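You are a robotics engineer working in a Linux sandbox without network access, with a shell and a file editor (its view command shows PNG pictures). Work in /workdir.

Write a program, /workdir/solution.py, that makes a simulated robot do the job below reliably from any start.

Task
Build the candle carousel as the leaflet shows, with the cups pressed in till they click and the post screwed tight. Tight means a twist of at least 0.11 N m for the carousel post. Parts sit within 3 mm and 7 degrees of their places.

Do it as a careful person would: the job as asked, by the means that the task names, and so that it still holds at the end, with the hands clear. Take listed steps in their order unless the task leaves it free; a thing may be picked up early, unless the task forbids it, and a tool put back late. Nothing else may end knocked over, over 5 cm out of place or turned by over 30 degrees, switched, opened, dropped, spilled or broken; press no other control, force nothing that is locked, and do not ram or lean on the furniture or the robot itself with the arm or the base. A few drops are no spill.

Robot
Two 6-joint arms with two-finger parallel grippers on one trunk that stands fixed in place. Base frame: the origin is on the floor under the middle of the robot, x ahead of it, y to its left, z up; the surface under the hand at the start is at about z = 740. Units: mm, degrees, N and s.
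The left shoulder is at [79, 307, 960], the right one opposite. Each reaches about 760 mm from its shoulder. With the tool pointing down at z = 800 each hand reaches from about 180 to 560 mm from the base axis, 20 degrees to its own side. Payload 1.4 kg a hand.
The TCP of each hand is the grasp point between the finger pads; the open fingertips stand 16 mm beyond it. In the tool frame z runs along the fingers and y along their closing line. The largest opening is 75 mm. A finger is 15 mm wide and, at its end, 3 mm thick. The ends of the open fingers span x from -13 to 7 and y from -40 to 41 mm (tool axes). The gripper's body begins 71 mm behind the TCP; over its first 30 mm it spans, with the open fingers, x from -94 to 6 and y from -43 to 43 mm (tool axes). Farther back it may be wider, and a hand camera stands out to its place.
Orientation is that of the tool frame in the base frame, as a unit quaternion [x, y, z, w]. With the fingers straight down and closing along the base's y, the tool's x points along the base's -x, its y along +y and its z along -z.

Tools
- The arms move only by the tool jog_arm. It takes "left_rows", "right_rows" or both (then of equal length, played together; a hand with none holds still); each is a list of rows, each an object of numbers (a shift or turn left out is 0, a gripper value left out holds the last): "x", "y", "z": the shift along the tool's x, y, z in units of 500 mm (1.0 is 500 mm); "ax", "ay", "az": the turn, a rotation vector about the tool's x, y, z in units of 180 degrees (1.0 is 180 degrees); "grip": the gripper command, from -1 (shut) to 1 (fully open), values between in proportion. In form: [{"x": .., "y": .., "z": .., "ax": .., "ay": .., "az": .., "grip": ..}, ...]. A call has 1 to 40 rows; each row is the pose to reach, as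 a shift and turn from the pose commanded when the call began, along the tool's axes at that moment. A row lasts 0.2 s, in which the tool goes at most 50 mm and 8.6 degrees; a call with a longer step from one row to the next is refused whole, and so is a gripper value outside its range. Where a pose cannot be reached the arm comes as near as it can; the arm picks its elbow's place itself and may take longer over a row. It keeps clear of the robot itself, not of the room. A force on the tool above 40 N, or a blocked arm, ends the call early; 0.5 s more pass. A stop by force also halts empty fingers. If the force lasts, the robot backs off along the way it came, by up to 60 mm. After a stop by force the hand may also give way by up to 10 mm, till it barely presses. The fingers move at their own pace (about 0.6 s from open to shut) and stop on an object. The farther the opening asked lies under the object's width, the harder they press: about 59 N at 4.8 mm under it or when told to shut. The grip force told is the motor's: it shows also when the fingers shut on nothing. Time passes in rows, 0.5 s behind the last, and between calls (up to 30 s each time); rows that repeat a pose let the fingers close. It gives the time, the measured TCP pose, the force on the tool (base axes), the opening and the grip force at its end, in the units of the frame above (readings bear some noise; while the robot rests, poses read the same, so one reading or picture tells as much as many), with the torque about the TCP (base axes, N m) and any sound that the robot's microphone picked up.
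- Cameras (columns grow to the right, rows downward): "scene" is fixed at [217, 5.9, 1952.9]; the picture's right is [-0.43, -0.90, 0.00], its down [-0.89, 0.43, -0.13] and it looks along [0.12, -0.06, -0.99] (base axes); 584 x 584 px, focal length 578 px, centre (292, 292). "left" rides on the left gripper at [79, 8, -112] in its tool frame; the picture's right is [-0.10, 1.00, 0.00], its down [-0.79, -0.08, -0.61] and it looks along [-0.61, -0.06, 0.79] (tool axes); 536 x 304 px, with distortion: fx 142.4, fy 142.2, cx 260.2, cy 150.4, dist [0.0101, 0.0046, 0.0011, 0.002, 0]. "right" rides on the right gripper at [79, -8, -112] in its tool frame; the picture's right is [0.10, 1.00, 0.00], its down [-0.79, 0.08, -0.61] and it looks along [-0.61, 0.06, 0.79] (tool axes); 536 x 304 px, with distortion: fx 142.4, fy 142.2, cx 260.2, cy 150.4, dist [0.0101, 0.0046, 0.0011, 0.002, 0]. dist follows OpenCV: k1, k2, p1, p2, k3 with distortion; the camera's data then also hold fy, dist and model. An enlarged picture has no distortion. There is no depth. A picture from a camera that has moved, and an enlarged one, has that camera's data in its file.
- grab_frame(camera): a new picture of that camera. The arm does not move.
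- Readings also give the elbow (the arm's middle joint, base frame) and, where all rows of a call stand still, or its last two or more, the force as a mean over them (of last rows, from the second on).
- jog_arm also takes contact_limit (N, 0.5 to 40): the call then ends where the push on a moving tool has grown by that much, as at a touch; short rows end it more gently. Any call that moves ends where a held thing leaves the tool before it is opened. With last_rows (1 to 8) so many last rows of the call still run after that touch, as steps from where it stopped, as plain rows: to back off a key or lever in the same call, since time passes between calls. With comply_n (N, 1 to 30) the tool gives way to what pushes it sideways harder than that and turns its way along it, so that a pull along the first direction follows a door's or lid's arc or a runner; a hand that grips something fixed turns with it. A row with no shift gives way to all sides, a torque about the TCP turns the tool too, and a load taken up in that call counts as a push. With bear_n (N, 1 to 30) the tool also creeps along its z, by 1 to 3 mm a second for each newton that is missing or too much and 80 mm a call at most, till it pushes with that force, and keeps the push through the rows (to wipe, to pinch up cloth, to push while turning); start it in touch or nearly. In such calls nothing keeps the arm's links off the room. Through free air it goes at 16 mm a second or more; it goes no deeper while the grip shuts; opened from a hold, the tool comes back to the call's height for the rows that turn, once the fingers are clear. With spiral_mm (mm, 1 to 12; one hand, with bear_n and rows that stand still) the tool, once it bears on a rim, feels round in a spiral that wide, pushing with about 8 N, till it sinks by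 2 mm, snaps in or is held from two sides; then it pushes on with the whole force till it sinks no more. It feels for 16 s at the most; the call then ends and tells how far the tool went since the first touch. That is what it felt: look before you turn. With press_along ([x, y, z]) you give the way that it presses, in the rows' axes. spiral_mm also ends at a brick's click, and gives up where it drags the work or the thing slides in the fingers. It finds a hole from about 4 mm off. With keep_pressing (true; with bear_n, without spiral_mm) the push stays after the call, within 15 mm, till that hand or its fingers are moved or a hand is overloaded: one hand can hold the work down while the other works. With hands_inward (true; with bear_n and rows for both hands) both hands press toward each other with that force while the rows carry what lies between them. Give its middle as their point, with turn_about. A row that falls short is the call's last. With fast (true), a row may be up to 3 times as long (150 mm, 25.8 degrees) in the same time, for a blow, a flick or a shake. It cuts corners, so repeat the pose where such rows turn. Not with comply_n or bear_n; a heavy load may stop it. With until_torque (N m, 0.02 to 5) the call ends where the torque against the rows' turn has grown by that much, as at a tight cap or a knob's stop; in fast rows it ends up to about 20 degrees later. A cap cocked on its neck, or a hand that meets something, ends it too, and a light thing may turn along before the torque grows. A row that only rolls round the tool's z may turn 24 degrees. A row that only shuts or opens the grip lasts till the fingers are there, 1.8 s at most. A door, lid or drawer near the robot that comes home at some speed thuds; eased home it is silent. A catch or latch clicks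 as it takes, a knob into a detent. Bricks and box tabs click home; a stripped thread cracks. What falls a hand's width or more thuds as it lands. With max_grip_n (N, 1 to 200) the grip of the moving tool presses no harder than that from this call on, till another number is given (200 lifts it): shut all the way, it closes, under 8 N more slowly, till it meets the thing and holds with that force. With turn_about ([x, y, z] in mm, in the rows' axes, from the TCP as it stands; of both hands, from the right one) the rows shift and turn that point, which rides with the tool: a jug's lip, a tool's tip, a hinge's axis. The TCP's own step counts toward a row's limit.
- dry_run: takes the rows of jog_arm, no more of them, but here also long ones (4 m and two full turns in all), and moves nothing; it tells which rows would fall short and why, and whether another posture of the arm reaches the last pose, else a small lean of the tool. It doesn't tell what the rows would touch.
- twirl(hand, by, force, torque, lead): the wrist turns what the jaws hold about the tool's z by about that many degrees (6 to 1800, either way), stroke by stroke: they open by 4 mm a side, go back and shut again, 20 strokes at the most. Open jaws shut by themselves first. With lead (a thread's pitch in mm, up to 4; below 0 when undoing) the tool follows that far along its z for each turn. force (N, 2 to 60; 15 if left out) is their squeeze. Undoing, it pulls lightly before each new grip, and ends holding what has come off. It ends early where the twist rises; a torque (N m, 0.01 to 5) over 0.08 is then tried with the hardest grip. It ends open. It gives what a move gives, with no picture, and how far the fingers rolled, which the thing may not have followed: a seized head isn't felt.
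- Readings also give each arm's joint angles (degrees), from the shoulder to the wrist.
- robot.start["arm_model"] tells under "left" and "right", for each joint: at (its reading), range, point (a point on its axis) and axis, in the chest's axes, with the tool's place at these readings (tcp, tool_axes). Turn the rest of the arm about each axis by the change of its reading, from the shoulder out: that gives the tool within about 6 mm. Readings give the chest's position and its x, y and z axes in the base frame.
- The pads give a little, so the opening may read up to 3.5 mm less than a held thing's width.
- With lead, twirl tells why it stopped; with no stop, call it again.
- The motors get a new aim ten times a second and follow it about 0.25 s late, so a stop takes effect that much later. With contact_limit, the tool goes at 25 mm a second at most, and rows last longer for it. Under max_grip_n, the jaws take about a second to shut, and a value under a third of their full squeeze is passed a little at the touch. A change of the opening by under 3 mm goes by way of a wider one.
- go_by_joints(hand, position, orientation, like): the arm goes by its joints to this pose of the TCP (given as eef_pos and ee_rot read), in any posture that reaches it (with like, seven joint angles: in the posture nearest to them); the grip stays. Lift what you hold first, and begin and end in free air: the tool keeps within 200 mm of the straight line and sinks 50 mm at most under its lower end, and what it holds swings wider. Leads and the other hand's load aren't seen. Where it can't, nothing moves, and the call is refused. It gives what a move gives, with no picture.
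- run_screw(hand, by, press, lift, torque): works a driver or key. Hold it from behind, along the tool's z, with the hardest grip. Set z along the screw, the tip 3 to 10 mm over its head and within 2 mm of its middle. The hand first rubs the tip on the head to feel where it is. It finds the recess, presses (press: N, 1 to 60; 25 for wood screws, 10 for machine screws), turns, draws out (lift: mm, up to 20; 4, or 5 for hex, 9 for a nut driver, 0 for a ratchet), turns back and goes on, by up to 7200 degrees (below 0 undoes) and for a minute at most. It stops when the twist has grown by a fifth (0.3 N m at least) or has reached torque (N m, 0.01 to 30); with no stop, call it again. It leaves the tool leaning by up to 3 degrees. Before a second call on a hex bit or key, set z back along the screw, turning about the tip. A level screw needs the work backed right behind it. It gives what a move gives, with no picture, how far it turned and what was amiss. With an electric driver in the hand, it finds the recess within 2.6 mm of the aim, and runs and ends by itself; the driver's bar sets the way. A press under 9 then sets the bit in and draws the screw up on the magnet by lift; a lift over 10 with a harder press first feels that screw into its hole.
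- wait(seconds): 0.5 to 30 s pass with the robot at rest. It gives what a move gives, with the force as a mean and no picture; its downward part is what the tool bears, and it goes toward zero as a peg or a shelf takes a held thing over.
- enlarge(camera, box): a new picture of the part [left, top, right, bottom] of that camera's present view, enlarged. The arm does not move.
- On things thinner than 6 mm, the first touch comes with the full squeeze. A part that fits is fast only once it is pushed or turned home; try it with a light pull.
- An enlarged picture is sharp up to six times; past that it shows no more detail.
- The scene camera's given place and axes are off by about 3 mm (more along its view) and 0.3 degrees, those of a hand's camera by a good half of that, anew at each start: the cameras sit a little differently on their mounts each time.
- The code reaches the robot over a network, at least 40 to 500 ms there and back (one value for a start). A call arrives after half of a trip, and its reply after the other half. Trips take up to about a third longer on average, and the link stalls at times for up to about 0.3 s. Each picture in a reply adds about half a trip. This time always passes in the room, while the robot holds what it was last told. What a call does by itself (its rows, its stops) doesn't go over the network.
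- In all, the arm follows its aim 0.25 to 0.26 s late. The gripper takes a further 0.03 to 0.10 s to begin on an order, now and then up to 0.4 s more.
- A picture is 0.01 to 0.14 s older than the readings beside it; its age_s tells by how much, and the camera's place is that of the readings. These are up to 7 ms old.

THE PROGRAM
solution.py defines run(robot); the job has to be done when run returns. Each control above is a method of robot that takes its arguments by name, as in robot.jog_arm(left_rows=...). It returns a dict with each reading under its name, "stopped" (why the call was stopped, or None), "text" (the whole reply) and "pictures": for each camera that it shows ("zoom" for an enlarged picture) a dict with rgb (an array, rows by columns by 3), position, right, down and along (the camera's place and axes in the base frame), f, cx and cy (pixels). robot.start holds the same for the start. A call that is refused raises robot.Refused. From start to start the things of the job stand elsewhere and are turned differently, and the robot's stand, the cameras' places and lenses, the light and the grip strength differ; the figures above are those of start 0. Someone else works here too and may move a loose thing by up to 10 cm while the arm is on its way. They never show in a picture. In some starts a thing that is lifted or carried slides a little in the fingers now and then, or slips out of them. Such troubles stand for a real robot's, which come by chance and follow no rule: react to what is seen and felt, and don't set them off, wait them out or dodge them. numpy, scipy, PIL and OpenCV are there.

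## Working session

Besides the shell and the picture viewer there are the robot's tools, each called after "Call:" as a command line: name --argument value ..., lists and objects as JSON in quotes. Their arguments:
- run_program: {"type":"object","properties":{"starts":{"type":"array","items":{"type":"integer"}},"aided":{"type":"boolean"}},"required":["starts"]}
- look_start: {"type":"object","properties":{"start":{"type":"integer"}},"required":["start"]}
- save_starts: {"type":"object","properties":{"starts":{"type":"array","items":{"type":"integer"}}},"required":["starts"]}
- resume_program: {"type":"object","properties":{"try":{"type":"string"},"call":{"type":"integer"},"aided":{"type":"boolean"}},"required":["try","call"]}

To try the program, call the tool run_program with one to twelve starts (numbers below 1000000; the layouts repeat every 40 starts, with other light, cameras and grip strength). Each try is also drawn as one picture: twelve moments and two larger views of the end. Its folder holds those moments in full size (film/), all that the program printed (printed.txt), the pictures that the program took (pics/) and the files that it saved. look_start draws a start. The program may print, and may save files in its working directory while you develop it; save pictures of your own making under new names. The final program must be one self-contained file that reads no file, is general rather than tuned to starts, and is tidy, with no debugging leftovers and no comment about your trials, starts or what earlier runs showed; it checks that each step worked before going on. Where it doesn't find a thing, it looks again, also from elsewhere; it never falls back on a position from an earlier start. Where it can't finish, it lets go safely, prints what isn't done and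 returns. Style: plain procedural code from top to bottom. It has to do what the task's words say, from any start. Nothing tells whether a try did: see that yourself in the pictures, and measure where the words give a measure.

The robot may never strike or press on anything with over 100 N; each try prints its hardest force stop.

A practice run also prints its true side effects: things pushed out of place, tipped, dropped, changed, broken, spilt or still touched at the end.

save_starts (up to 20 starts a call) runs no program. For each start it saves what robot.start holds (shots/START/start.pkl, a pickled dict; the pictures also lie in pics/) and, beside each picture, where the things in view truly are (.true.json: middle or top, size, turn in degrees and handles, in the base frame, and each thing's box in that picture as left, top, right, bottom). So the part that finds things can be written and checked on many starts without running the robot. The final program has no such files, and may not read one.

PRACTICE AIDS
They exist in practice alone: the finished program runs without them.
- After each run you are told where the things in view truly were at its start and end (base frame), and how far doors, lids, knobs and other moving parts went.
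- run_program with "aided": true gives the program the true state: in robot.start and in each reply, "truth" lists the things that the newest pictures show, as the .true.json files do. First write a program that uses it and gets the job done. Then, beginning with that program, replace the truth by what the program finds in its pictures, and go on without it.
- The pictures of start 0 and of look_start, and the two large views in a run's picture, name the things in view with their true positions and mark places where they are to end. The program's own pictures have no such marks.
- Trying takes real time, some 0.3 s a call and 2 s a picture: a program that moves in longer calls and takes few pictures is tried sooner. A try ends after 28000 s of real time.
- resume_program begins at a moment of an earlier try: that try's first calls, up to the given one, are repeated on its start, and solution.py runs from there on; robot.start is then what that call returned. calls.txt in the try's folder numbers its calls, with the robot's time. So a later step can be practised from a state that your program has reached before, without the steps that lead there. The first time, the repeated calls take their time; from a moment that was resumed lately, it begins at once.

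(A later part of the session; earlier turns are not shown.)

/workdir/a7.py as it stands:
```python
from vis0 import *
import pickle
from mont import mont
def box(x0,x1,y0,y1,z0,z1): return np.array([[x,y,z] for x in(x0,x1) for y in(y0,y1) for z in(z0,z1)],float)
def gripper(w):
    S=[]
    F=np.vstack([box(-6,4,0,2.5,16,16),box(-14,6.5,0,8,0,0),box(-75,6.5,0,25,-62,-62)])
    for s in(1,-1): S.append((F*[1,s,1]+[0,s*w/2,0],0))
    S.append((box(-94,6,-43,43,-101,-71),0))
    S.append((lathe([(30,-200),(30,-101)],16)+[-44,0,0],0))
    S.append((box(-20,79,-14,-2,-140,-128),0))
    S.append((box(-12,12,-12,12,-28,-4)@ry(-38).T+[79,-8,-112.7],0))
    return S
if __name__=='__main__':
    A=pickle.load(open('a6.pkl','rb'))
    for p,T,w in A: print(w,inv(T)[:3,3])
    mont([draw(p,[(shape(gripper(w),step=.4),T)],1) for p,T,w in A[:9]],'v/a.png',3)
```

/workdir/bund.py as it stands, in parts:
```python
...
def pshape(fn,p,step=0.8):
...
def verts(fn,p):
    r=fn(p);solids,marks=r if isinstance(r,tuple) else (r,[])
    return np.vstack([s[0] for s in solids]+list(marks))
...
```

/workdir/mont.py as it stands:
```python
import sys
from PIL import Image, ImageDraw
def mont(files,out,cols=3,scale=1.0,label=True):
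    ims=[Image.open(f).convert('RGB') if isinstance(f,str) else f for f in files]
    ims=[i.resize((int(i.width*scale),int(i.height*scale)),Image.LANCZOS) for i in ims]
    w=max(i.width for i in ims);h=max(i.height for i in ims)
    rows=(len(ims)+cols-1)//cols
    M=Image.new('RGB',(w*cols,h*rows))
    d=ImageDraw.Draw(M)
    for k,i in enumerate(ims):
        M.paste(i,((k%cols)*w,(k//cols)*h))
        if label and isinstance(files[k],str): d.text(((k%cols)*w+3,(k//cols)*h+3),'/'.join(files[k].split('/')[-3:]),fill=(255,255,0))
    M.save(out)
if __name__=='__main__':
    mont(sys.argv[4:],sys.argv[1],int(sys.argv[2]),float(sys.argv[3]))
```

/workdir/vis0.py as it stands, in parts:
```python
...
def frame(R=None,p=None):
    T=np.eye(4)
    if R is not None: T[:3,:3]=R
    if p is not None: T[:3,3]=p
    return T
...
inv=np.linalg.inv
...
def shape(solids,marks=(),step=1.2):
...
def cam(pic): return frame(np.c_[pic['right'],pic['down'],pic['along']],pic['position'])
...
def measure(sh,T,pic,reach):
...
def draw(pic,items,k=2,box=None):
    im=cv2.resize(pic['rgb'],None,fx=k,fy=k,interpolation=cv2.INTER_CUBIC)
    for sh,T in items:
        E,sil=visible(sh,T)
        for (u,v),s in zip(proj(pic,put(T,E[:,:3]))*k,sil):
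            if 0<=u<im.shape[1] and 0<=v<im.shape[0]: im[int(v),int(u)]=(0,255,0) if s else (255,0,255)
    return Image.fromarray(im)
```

View /workdir/v/a.png

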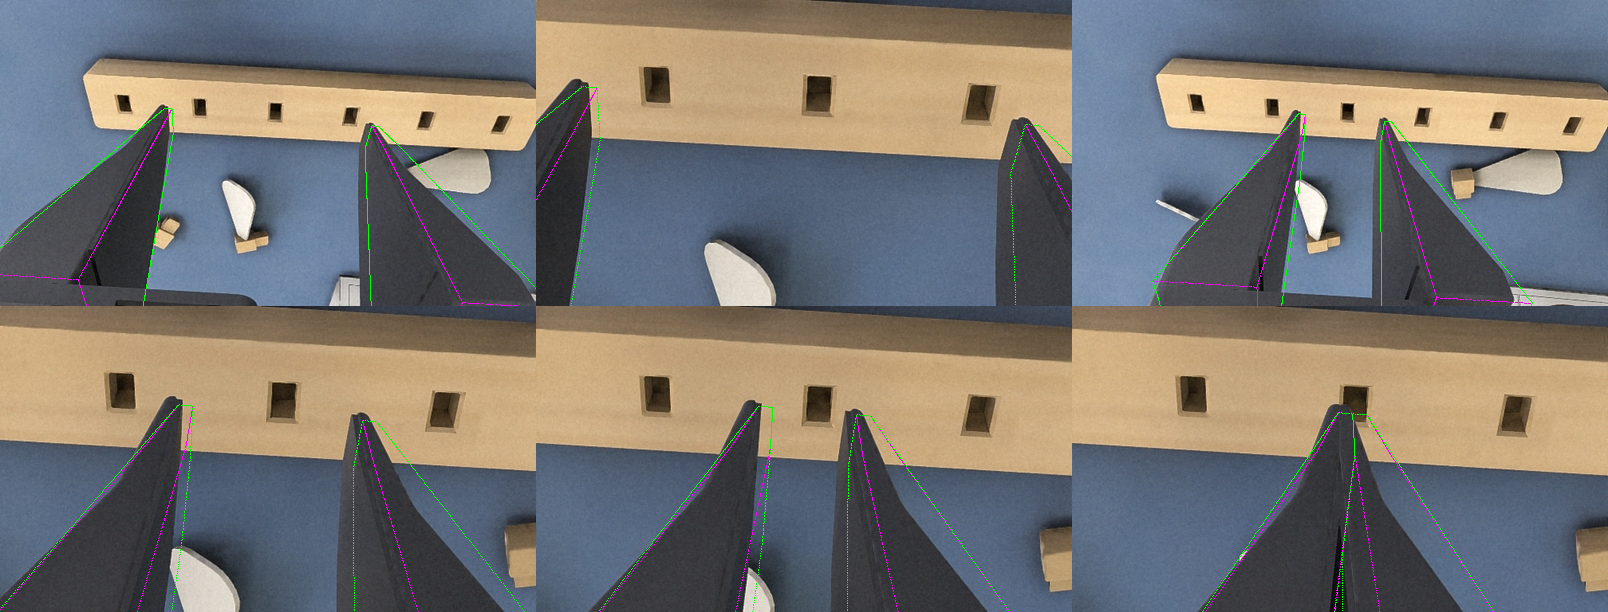

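View /workdir/v/b.png

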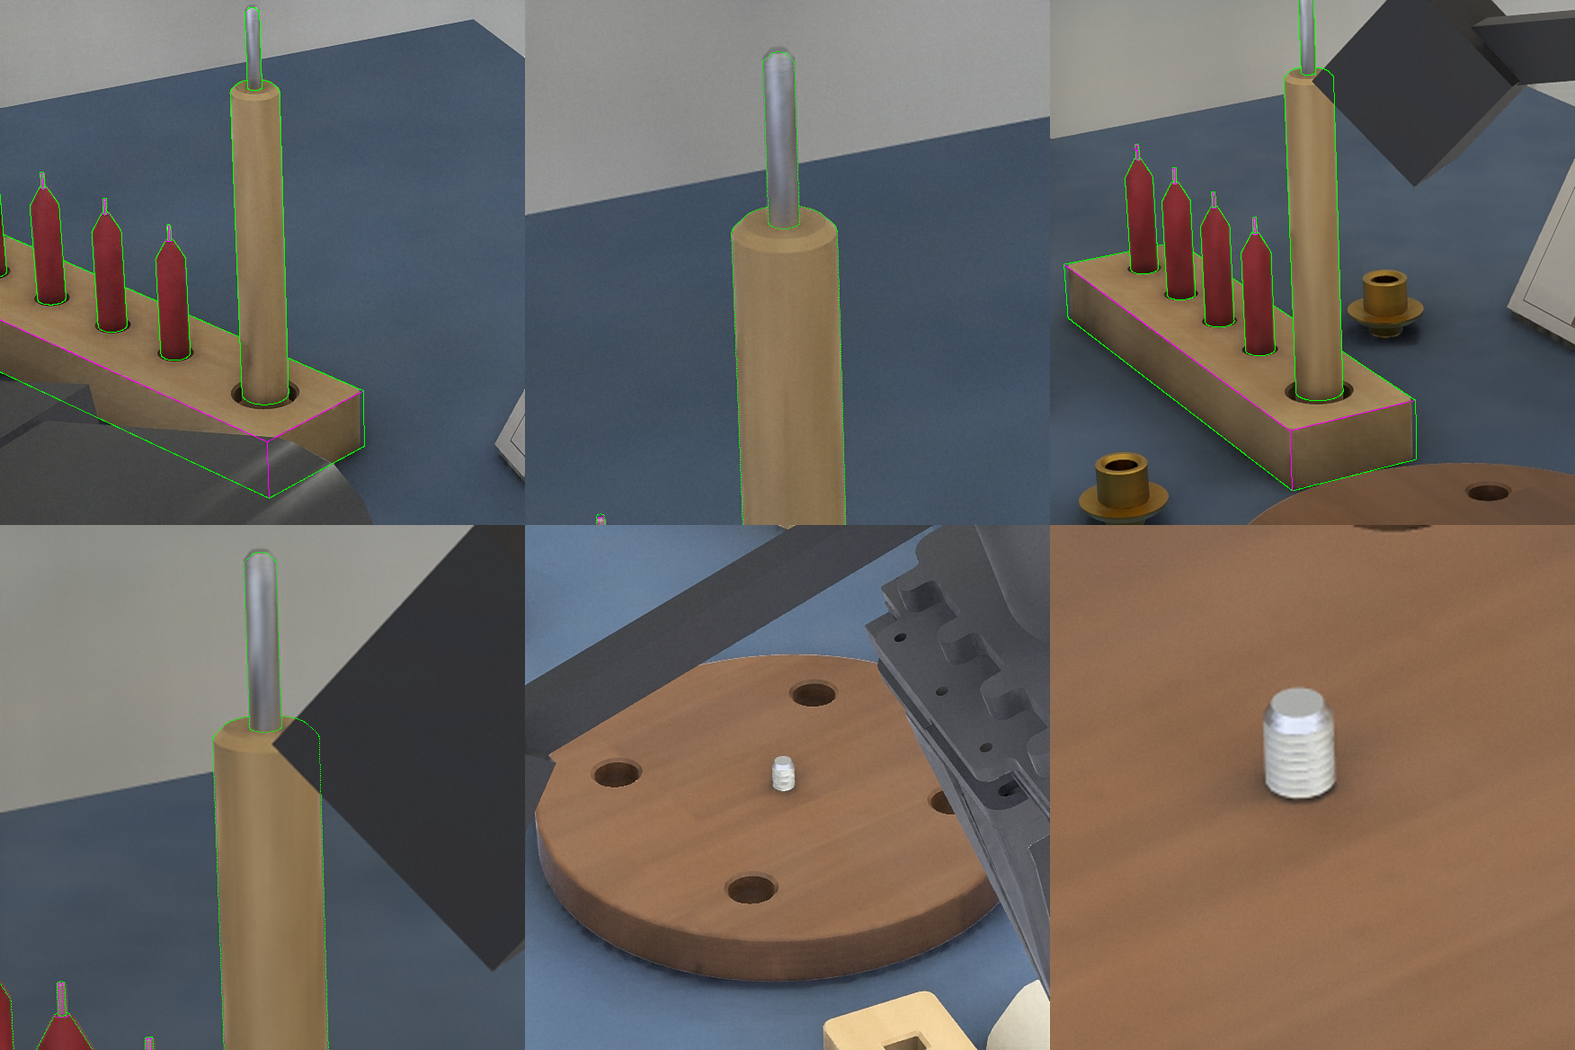

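```bash
cd /workdir
cat > a9.py <<'EOF'
from bund import *
from a7 import box
import pickle,bund
from mont import mont
def HH(pic): r=pic['reading'];h=pic['cam'];return frame(Rot.from_quat(r[h+'_ee_rot']).as_matrix(),r[h+'_eef_pos'])
L=pickle.load(open('runs/006_start3/log.pkl','rb'))['log']
P=[l for l in L if l['tag']=='f'][:6]
for s in (0,4,9):
    LL=pickle.load(open(f'runs/004_start{s}/log.pkl','rb'))['log'];P+=[LL[i] for i in (2,7,26,30)]
def fingers(p,w=75):
    zt,xt,t0,z1,x1,t1,z2,x2,t2,i2,i1,i0,xb,xm=p
    A=np.vstack([box(xb,xt,i0,t0,zt,zt),box(xb-2,x1,i0,t0+.5,zt-2,zt-2),box(xm,x1,i1,t1,z1,z1)])
    B=np.vstack([box(xm,x1,i1,t1,z1,z1),box(-60,x2,i2,t2,z2,z2)])
    return [(F*[1,s,1]+[0,s*w/2,0],0) for s in(1,-1) for F in(A,B)]
p=np.array([16,4.5,2.5,-8,6.5,8,-55,5.5,25,4,0.3,0,-6,-20.])
sig=[1e-3,1,1,5,.3,3,1e-3,.5,5,2,1,1,2,5]
m=len(p);p0=p.copy()
groups={};gi=[groups.setdefault((id(p_['reading'].get('x')),k//4 if k>=6 and 0 else (0 if k<6 else 1+(k-6)//2)),len(groups)) for k,p_ in enumerate(P)]
off=np.zeros((len(groups),3))
def TT(k): return frame(None,off[gi[k]])@inv(cam(P[k]))@HH(P[k])
for reach in (20,20,15,12,10,8,6,5,4,3,3,2,2):
    Js=[];ds=[];ws=[]
    for k,pic in enumerate(P):
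        w=pic['reading'][pic['cam']+'_grip_width'];fn=lambda p:fingers(p,w)
        sh=pshape(fn,p);V=verts(fn,p);dV=np.array([(verts(fn,p+np.eye(m)[j]*1e-3)-V)/1e-3 for j in range(m)]);T=TT(k)
        r=measure(sh,T,pic,reach);E,sil,X,uv,n,d,g=[x[r[1]&(r[0][:,2]>-45)&(abs(r[0][:,5])>.3)|(r[1]&(r[0][:,2]>12))] for x in r]
        gX=np.c_[n,-np.sum(n*X[:,:2],1)/X[:,2]]*pic['f']/X[:,2:]
        J=np.zeros((len(E),m+off.size));J[:,m+3*gi[k]:m+3*gi[k]+3]=gX
        dP=dV[:,E[:,15].astype(int)]*(1-E[:,17:18])+dV[:,E[:,16].astype(int)]*E[:,17:18]
        J[:,:m]=np.einsum('kni,ni->nk',dP,gX@T[:3,:3]);Js.append(J);ds.append(d);ws.append(np.clip(g/4,0,1)**2*E[:,14])
    J=np.vstack(Js);d=np.concatenate(ds);w0=np.concatenate(ws);x=np.zeros(J.shape[1]);Lm=np.r_[np.array(sig)**-2.,np.ones(off.size)/2]*reach**2/4
    for it in range(4):
        w=w0/(1+((d-J@x)/(reach/3))**2);x=np.linalg.solve(J.T@(J*w[:,None])+np.diag(Lm),J.T@(w*d)+Lm*np.r_[p0-p,-off.ravel()])
    p=p+x[:m]*(1 if reach<15 else 0);off+=x[m:].reshape(-1,3)
print(p,np.mean(abs(d)<1));print(off)
for k in range(len(P)):
    if k==0 or gi[k]!=gi[k-1]: print(P[k]['cam'],(inv(HH(P[k]))@cam(P[k]))[:3,3],inv(TT(k))[:3,3])
mont([draw(P[k],[(pshape(lambda p:fingers(p,P[k]['reading'][P[k]['cam']+'_grip_width']),p,step=.3),TT(k))],1) for k in (1,5,4,6,8,16)],'v/a.png',3)
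# hand-picked points
def back(s,uv,z):
    pic=pickle.load(open(f'shots/{s}/start.pkl','rb'))['pictures']['scene'];C=cam(pic);d=C[:3,:3]@np.r_[(np.array(uv)-292)/pic['f'],1];return C[:3,3]+d*(z-C[2,3])/d[2]
for z in (860,880,900): print(z,[back(0,uv,z) for uv in[(93,497),(486,306),(574,411)]],[back(2,uv,z) for uv in [(70,322),(28,469)]],[back(6,uv,z) for uv in [(258,425),(99,484),(127,149)]])
print('leaflet',back(0,(139,193),740),back(0,(316,118),740),back(2,(314,194),740),back(2,(481,249),740))
for z in (1000,1010,1020): print(back(0,(68,69),z),back(2,(342,82),z),back(2,(533,140),z))
EOF
python3 a9.py
```

```text
[ 16.     4.66   2.46 -11.87   6.26   7.41 -55.     6.24  25.37   2.32   0.72   0.25  -6.02 -29.35] 0.7387890420519979
[[-2.   -0.85  3.57]
 [ 1.26  1.16  0.27]
 [-0.97  0.25  2.2 ]
 [ 1.86  1.1   1.39]
 [ 2.62  1.34  2.46]
 [-0.48 -1.93 -2.48]
 [-1.32  0.54  0.4 ]]
right [  79.06   -8.49 -112.41] [  80.75   -6.64 -115.75]
right [  77.91   -7.83 -112.45] [  78.87   -9.18 -111.94]
left [  79.19    8.7  -112.73] [  80.63    9.82 -114.32]
right [  78.37   -8.44 -112.84] [  79.91  -10.46 -113.26]
left [  78.62    8.14 -113.23] [  81.43    5.78 -114.35]
right [  79.13   -8.38 -112.24] [  76.14   -7.6  -111.46]
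left [  79.16    7.12 -112.64] [  79.7     8.49 -112.62]
860 [array([167.44, 431.69, 860.  ]), array([ 165.73, -378.7 ,  860.  ]), array([ -77.86, -433.02,  860.  ])] [array([229.79, 485.53, 860.  ]), array([-74.75, 429.88, 860.  ])] [array([ 150.42, -437.8 ,  860.  ]), array([ -99.01, -424.03,  860.  ]), array([155.38, 425.16, 860.  ])]
880 [array([168.35, 423.9 , 880.  ]), array([ 166.67, -371.66,  880.  ]), array([ -72.47, -424.99,  880.  ])] [array([228.14, 477.31, 880.  ]), array([-71.88, 422.49, 880.  ])] [array([ 147.06, -447.99,  880.  ]), array([ -95.94, -434.57,  880.  ]), array([151.89, 392.77, 880.  ])]
900 [array([169.26, 416.11, 900.  ]), array([ 167.61, -364.62,  900.  ]), array([ -67.07, -416.95,  900.  ])] [array([226.49, 469.1 , 900.  ]), array([-69. , 415.1, 900. ])] [array([ 143.71, -458.18,  900.  ]), array([ -92.88, -445.12,  900.  ]), array([148.41, 360.37, 900.  ])]
leaflet [703.1  139.99 740.  ] [ 690.5  -280.56  740.  ] [747.49 115.41 740.  ] [ 757.3  -310.96  740.  ]
[ 858.8   133.28 1000.  ] [ 900.45  117.73 1000.  ] [ 913.5  -300.44 1000.  ]
[ 852.06  131.94 1010.  ] [ 893.97  116.19 1010.  ] [ 906.91 -298.51 1010.  ]
[ 845.33  130.61 1020.  ] [ 887.49  114.65 1020.  ] [ 900.33 -296.58 1020.  ]
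```

View /workdir/v/a.png

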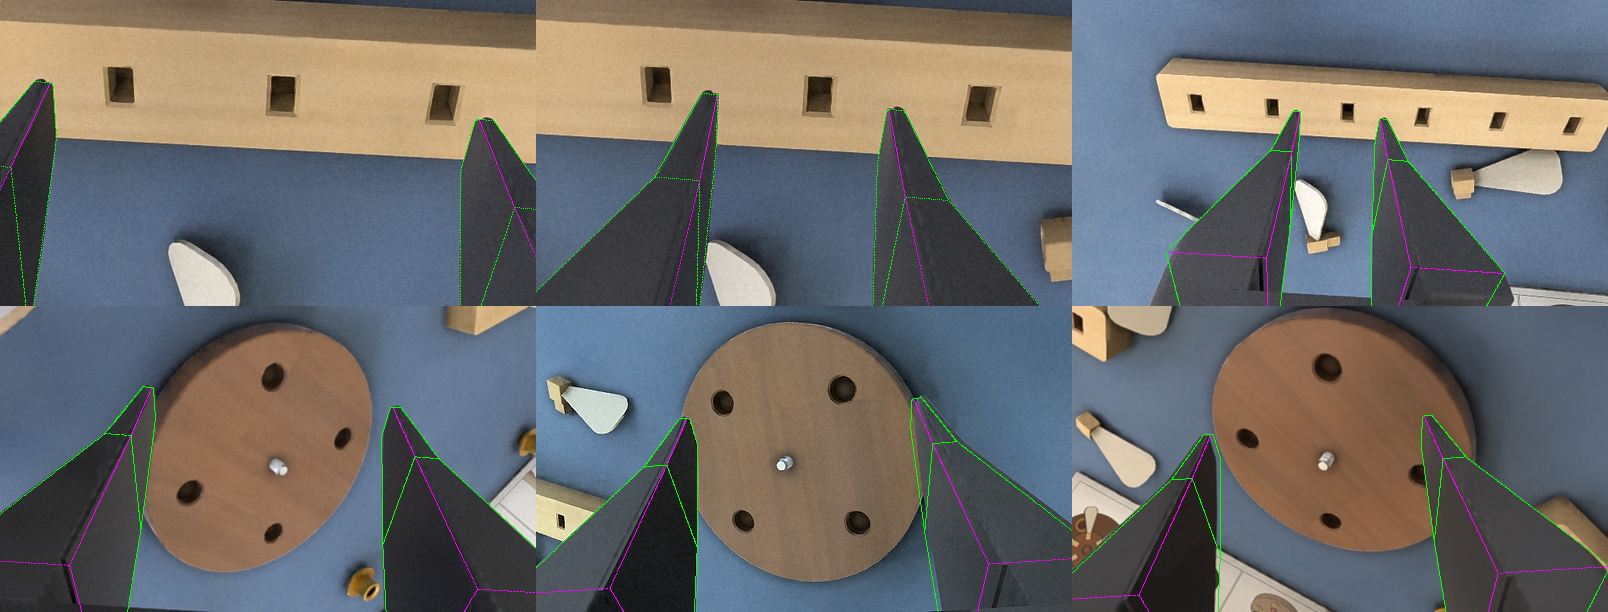

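```bash
cd /workdir && ls -la && cat lib0.py && cat vis0.py
```

```text
total 147156
drwxr-xr-x  7 agent agent      4096 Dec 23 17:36 .
drwxr-xr-x 22 root  root       4096 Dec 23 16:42 ..
-rw-r--r--  1 agent agent     79579 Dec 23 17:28 a1.pkl
-rw-r--r--  1 agent agent      2654 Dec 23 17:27 a1.py
-rw-r--r--  1 agent agent      1491 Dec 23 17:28 a2.py
-rw-r--r--  1 agent agent 138170385 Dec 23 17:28 a3.pkl
-rw-r--r--  1 agent agent      1595 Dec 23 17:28 a3.py
-rw-r--r--  1 agent agent      1443 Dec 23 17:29 a4.py
-rw-r--r--  1 agent agent      1778 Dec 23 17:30 a5.py
-rw-r--r--  1 agent agent  12312292 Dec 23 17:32 a6.pkl
-rw-r--r--  1 agent agent      1629 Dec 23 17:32 a6.py
-rw-r--r--  1 agent agent       758 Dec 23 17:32 a7.py
-rw-r--r--  1 agent agent      1958 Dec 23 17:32 a8.py
-rw-r--r--  1 agent agent      3106 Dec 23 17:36 a9.py
-rw-r--r--  1 agent agent      2597 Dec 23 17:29 bund.py
-rw-r--r--  1 agent agent      1066 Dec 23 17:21 e1.py
-rw-r--r--  1 agent agent       736 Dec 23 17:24 e2.py
-rw-r--r--  1 agent agent      1797 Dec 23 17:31 e3.py
-rw-r--r--  1 agent agent      4111 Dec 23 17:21 lib0.py
-rw-r--r--  1 agent agent       743 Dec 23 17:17 mont.py
drwxr-xr-x  2 agent agent      4096 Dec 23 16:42 pics
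drwxr-xr-x 13 agent agent      4096 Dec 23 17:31 runs
drwxr-xr-x 22 agent agent      4096 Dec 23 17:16 shots
-rw-r--r--  1 agent agent      5908 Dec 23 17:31 solution.py
drwxr-xr-x  3 agent agent      4096 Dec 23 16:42 start0
-rw-r--r--  1 agent agent       512 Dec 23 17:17 tr.py
drwxr-xr-x  2 agent agent      4096 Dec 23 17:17 v
-rw-r--r--  1 agent agent      4617 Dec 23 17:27 vis0.py
import numpy as np, pickle, time
from scipy.spatial.transform import Rotation as Rot
np.set_printoptions(precision=2,suppress=True,linewidth=170)
G={}
SIDE={'left':1.0,'right':-1.0}
def rx(a): return Rot.from_euler('x',a,degrees=True).as_matrix()
def ry(a): return Rot.from_euler('y',a,degrees=True).as_matrix()
def rz(a): return Rot.from_euler('z',a,degrees=True).as_matrix()
T0=np.array([[0,0,1.],[0,1,0],[-1,0,0]])
DOWN=np.diag([-1.,1,-1])
def fk(hand,q):
    s=SIDE[hand]
    q1,q2,q4,q5,q6,q7=q
    R=rz(-s*q1);p=np.array([60,300*s,960.])+R@[20,0,0]
    R=R@ry(q2);p=p+R@[0,0,264]
    R=R@ry(q4-90);p=p+R@[245,0,60]
    R=R@ry(q5);p=p+R@[74,0,0]
    R=R@rz(s*(q6-90))@rx(-s*q7)
    return p+R@[166.3,0,-44],R@T0
LO=np.array([-148,-88,2,-88,2,-118.]);HI=np.array([173,118,175,88,178,118.])
def ik(hand,p,R):
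    s=SIDE[hand]
    W=np.asarray(p)-44*R[:,0]-166.3*R[:,2]-[60,300*s,960]
    a=np.degrees(np.arctan2(W[1],W[0]))
    M=rz(-a)@R@T0.T
    th,b,c=Rot.from_matrix(M).as_euler('YZX',degrees=True)
    u=np.hypot(W[0],W[1])-20-74*np.cos(np.radians(th));v=W[2]+74*np.sin(np.radians(th))
    L=np.hypot(245,60);d=np.hypot(u,v)
    k=(d*d-264**2-L*L)/(2*264*L)
    if abs(k)>1: return None,-(d-264-L)
    e=np.arccos(k)
    q2=np.degrees(np.arctan2(u,v)-np.arctan2(L*np.sin(e),264+L*np.cos(e)))
    q4=np.degrees(e+np.arctan2(60,245))
    q=np.array([-s*a,q2,q4,th-q2-q4+90,90+s*b,-s*c])
    return q,min(np.min(q-LO),np.min(HI-q))
def note(r):
    if 'left_eef_pos' in r: G['r']=r
    return r
def pose(h):
    r=G['r'];return np.array(r[h+'_eef_pos']),Rot.from_quat(r[h+'_ee_rot']).as_matrix()
def joints(h): return np.array(G['r'][h+'_joint angles'])[[0,1,3,4,5,6]]
def init(robot):
    G['robot']=robot;G['r']=robot.start;G['log']=[]
def rows_to(h,p,R,step=40,astep=7,grip=None):
    p0,R0=pose(h)
    d=R0.T@(np.asarray(p)-p0);w=Rot.from_matrix(R0.T@R).as_rotvec(degrees=True)
    n=int(max(1,np.ceil(np.linalg.norm(d)/step),np.ceil(np.linalg.norm(w)/astep)))
    rows=[]
    for i in range(1,n+1):
        t=i/n
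        row=dict(zip(['x','y','z','ax','ay','az'],map(float,np.r_[d*t/500,w*t/180])))
        if grip is not None: row['grip']=grip/37.5-1
        rows.append(row)
    return rows
def move(h,p,R=None,step=40,grip=None,**kw):
    if R is None: R=pose(h)[1]
    while True:
        rows=rows_to(h,p,R,step,grip=grip)
        r=note(G['robot'].jog_arm(**{h+'_rows':rows[:40]},**kw))
        if r['stopped']: print('STOPPED',r['stopped'])
        if len(rows)<=40 or r['stopped']: return r
def goj(h,p,R):
    return note(G['robot'].go_by_joints(hand=h,position=[float(x) for x in p],orientation=[float(x) for x in Rot.from_matrix(R).as_quat()]))
def grip(h,w,**kw):
    return note(G['robot'].jog_arm(**{h+'_rows':[dict(grip=w/37.5-1)]},**kw))
def cam_pose(h):
    p,R=pose(h);c=G['robot'].start['pictures'][h]
    if ('mount',h) not in G:
        p0=np.array(G['robot'].start[h+'_eef_pos']);R0=Rot.from_quat(G['robot'].start[h+'_ee_rot']).as_matrix()
        G['mount',h]=(R0.T@(c['position']-p0),R0.T@np.c_[c['right'],c['down'],c['along']])
    t,M=G['mount',h]
    return p+R@t,R@M
def look(cam,target,radius,tag=''):
    c=G['robot'].start['pictures'][cam]
    if cam=='scene': o,M=c['position'],np.c_[c['right'],c['down'],c['along']]
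    else: o,M=cam_pose(cam)
    x=M.T@(np.asarray(target)-o)
    u=c['f']*x[0]/x[2]+c['cx'];v=c['f']*x[1]/x[2]+c['cy'];r=c['f']*radius/x[2]
    H,W=c['rgb'].shape[:2]
    box=[max(0,u-r),max(0,v-r),min(W,u+r),min(H,v+r)]
    return zoom(cam,box,tag)
def zoom(cam,box,tag=''):
    pic=G['robot'].enlarge(camera=cam,box=[float(b) for b in box])['pictures']['zoom']
    pic['cam']=cam;pic['tag']=tag;pic['reading']={k:v for k,v in G['r'].items() if k not in('pictures','text','arm_model')}
    G['log'].append(pic)
    return pic
def save(): pickle.dump(dict(log=G['log'],start=G['robot'].start),open('log.pkl','wb'))
def aim(h,target,dist,R):
    """TCP place so that the camera looks at target from dist with tool orientation R"""
    t=np.array([79,8*SIDE[h],-112.7]);al=np.array([-0.61,-0.06*SIDE[h],0.79])
    return np.asarray(target)-R@(t+al*dist)
import numpy as np, cv2
from scipy.spatial import ConvexHull
from scipy.spatial.transform import Rotation as Rot
from PIL import Image
np.set_printoptions(precision=2,suppress=True,linewidth=170)
def frame(R=None,p=None):
    T=np.eye(4)
    if R is not None: T[:3,:3]=R
    if p is not None: T[:3,3]=p
    return T
def rx(a): return Rot.from_euler('x',a,degrees=True).as_matrix()
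def ry(a): return Rot.from_euler('y',a,degrees=True).as_matrix()
def rz(a): return Rot.from_euler('z',a,degrees=True).as_matrix()
inv=np.linalg.inv
def put(T,P): return np.asarray(P)@T[:3,:3].T+T[:3,3]
def ring(r,z,n=32,c=(0,0)):
    a=np.arange(n)*2*np.pi/n
    return np.c_[c[0]+r*np.cos(a),c[1]+r*np.sin(a),np.full(n,z)]
def lathe(prof,n=32): return np.vstack([ring(r,z,n) for r,z in prof])
def rect(a,b,z): return np.array([[a,b,z],[-a,b,z],[-a,-b,z],[a,-b,z]],float)
def shape(solids,marks=(),step=1.2):
    E=[];planes=[]
    def add(a,b,n1,n2,k,sharp):
        L=np.linalg.norm(b-a);n=max(1,int(round(L/step)))
        for t in (np.arange(n)+.5)/n: E.append(np.r_[a+t*(b-a),(b-a)/L,n1,n2,k,sharp,L/n])
    for k,(pts,col) in enumerate(solids):
        h=ConvexHull(pts);planes.append(np.unique(np.round(h.equations,5),axis=0))
        for i,(s,nb) in enumerate(zip(h.simplices,h.neighbors)):
            for m,j in enumerate(nb):
                c=h.equations[i,:3]@h.equations[j,:3]
                if j>i and c<0.99999:
                    a,b=pts[np.delete(s,m)]
                    add(a,b,h.equations[i,:3],h.equations[j,:3],k,c<0.8)
    for loop in marks:
        for a,b in zip(loop,np.roll(loop,-1,0)): add(a,b,[0,0,1],[0,0,1],-1,1)
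    return dict(E=np.array(E),planes=planes)
def blocked(planes,o,P):
    d=o-P;L=np.linalg.norm(d,axis=1,keepdims=True);d=d/L
    a=P@planes[:,:3].T+planes[:,3]+0.05;b=d@planes[:,:3].T
    t=-a/np.where(abs(b)<1e-9,1e-9,b)
    t0=np.max(np.where(b<0,t,0),1);t1=np.min(np.where(b>=0,t,L),1)
    return t1>np.maximum(t0,0)+0.01
def cam(pic): return frame(np.c_[pic['right'],pic['down'],pic['along']],pic['position'])
def proj(pic,X): return X[...,:2]/X[...,2:]*pic['f']+[pic['cx'],pic['cy']]
def visible(sh,T):
    E=sh['E'];o=inv(T)[:3,3];v=o-E[:,:3]
    f1=np.sum(v*E[:,6:9],1)>0;f2=np.sum(v*E[:,9:12],1)>0
    E=E[(f1^f2)|(f1&f2&(E[:,13]>0))];sil=(f1^f2)[(f1^f2)|(f1&f2&(sh['E'][:,13]>0))]
    ok=np.ones(len(E),bool)
    for k,pl in enumerate(sh['planes']): ok&=~(blocked(pl,o,E[:,:3])&(E[:,12]!=k))
    return E[ok],sil[ok]
def search(pic,uv,n,reach):
    if 'lab' not in pic: pic['lab']=cv2.GaussianBlur(cv2.cvtColor(pic['rgb'].astype(np.float32)/255,cv2.COLOR_RGB2Lab),(0,0),0.8)
    s=np.arange(-reach-1,reach+1.01,0.5)
    xy=(uv[:,None]+n[:,None]*s[None,:,None]-0.5).astype(np.float32)
    v=cv2.remap(pic['lab'],xy[...,0],xy[...,1],cv2.INTER_LINEAR,borderMode=cv2.BORDER_REPLICATE)
    g=np.linalg.norm(v[:,2:]-v[:,:-2],axis=2);s=s[1:-1]
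    peak=(g[:,1:-1]>=g[:,2:])&(g[:,1:-1]>=g[:,:-2])
    sc=np.minimum(g[:,1:-1],8)*peak*np.exp(-0.5*(s[1:-1]/(0.7*reach))**2)
    i=np.argmax(sc,1)+1;r=np.arange(len(i))
    a,b,c=g[r,i-1],g[r,i],g[r,i+1]
    return s[i]+0.25*(a-c)/np.minimum(a-2*b+c,-1e-6),b*(sc.max(1)>0)
def measure(sh,T,pic,reach):
    E,sil=visible(sh,T)
    X=put(T,E[:,:3]);uv=proj(pic,X);t=proj(pic,X+E[:,3:6]@T[:3,:3].T*0.01)-uv
    n=np.c_[t[:,1],-t[:,0]];n/=np.linalg.norm(n,axis=1,keepdims=True)+1e-12
    H,W=pic['rgb'].shape[:2]
    ok=(uv[:,0]>3)&(uv[:,1]>3)&(uv[:,0]<W-3)&(uv[:,1]<H-3)
    if 'mask' in pic: ok[ok]=pic['mask'][uv[ok,1].astype(int),uv[ok,0].astype(int)]==0
    E,sil,X,uv,n=E[ok],sil[ok],X[ok],uv[ok],n[ok]
    d,g=search(pic,uv,n,reach)
    return E,sil,X,uv,n,d,g
def fit(sh,T,pic,reaches=(12,12,8,8,5,5,3,3,2,2),prior=(30,0.2)):
    for reach in reaches:
        E,sil,X,uv,n,d,g=measure(sh,T,pic,reach)
        gX=np.c_[n,-np.sum(n*X[:,:2],1)/X[:,2]]*pic['f']/X[:,2:]
        J=np.c_[gX,np.cross(X-T[:3,3],gX)]
        w0=np.clip(g/5,0,1)*E[:,14];x=np.zeros(6)
        for it in range(5):
            w=w0/(1+((d-J@x)/(reach/4))**2)**(1 if it<2 else 2)
            x=np.linalg.solve(J.T@(J*w[:,None])+np.diag([prior[0]**-2.]*3+[prior[1]**-2.]*3)*reach**2,J.T@(w*d))
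        T=frame(Rot.from_rotvec(x[3:]).as_matrix()@T[:3,:3],T[:3,3]+x[:3])
    return T,np.mean((abs(d)<1)&(g>1.5))
def draw(pic,items,k=2,box=None):
    im=cv2.resize(pic['rgb'],None,fx=k,fy=k,interpolation=cv2.INTER_CUBIC)
    for sh,T in items:
        E,sil=visible(sh,T)
        for (u,v),s in zip(proj(pic,put(T,E[:,:3]))*k,sil):
            if 0<=u<im.shape[1] and 0<=v<im.shape[0]: im[int(v),int(u)]=(0,255,0) if s else (255,0,255)
    return Image.fromarray(im)
```

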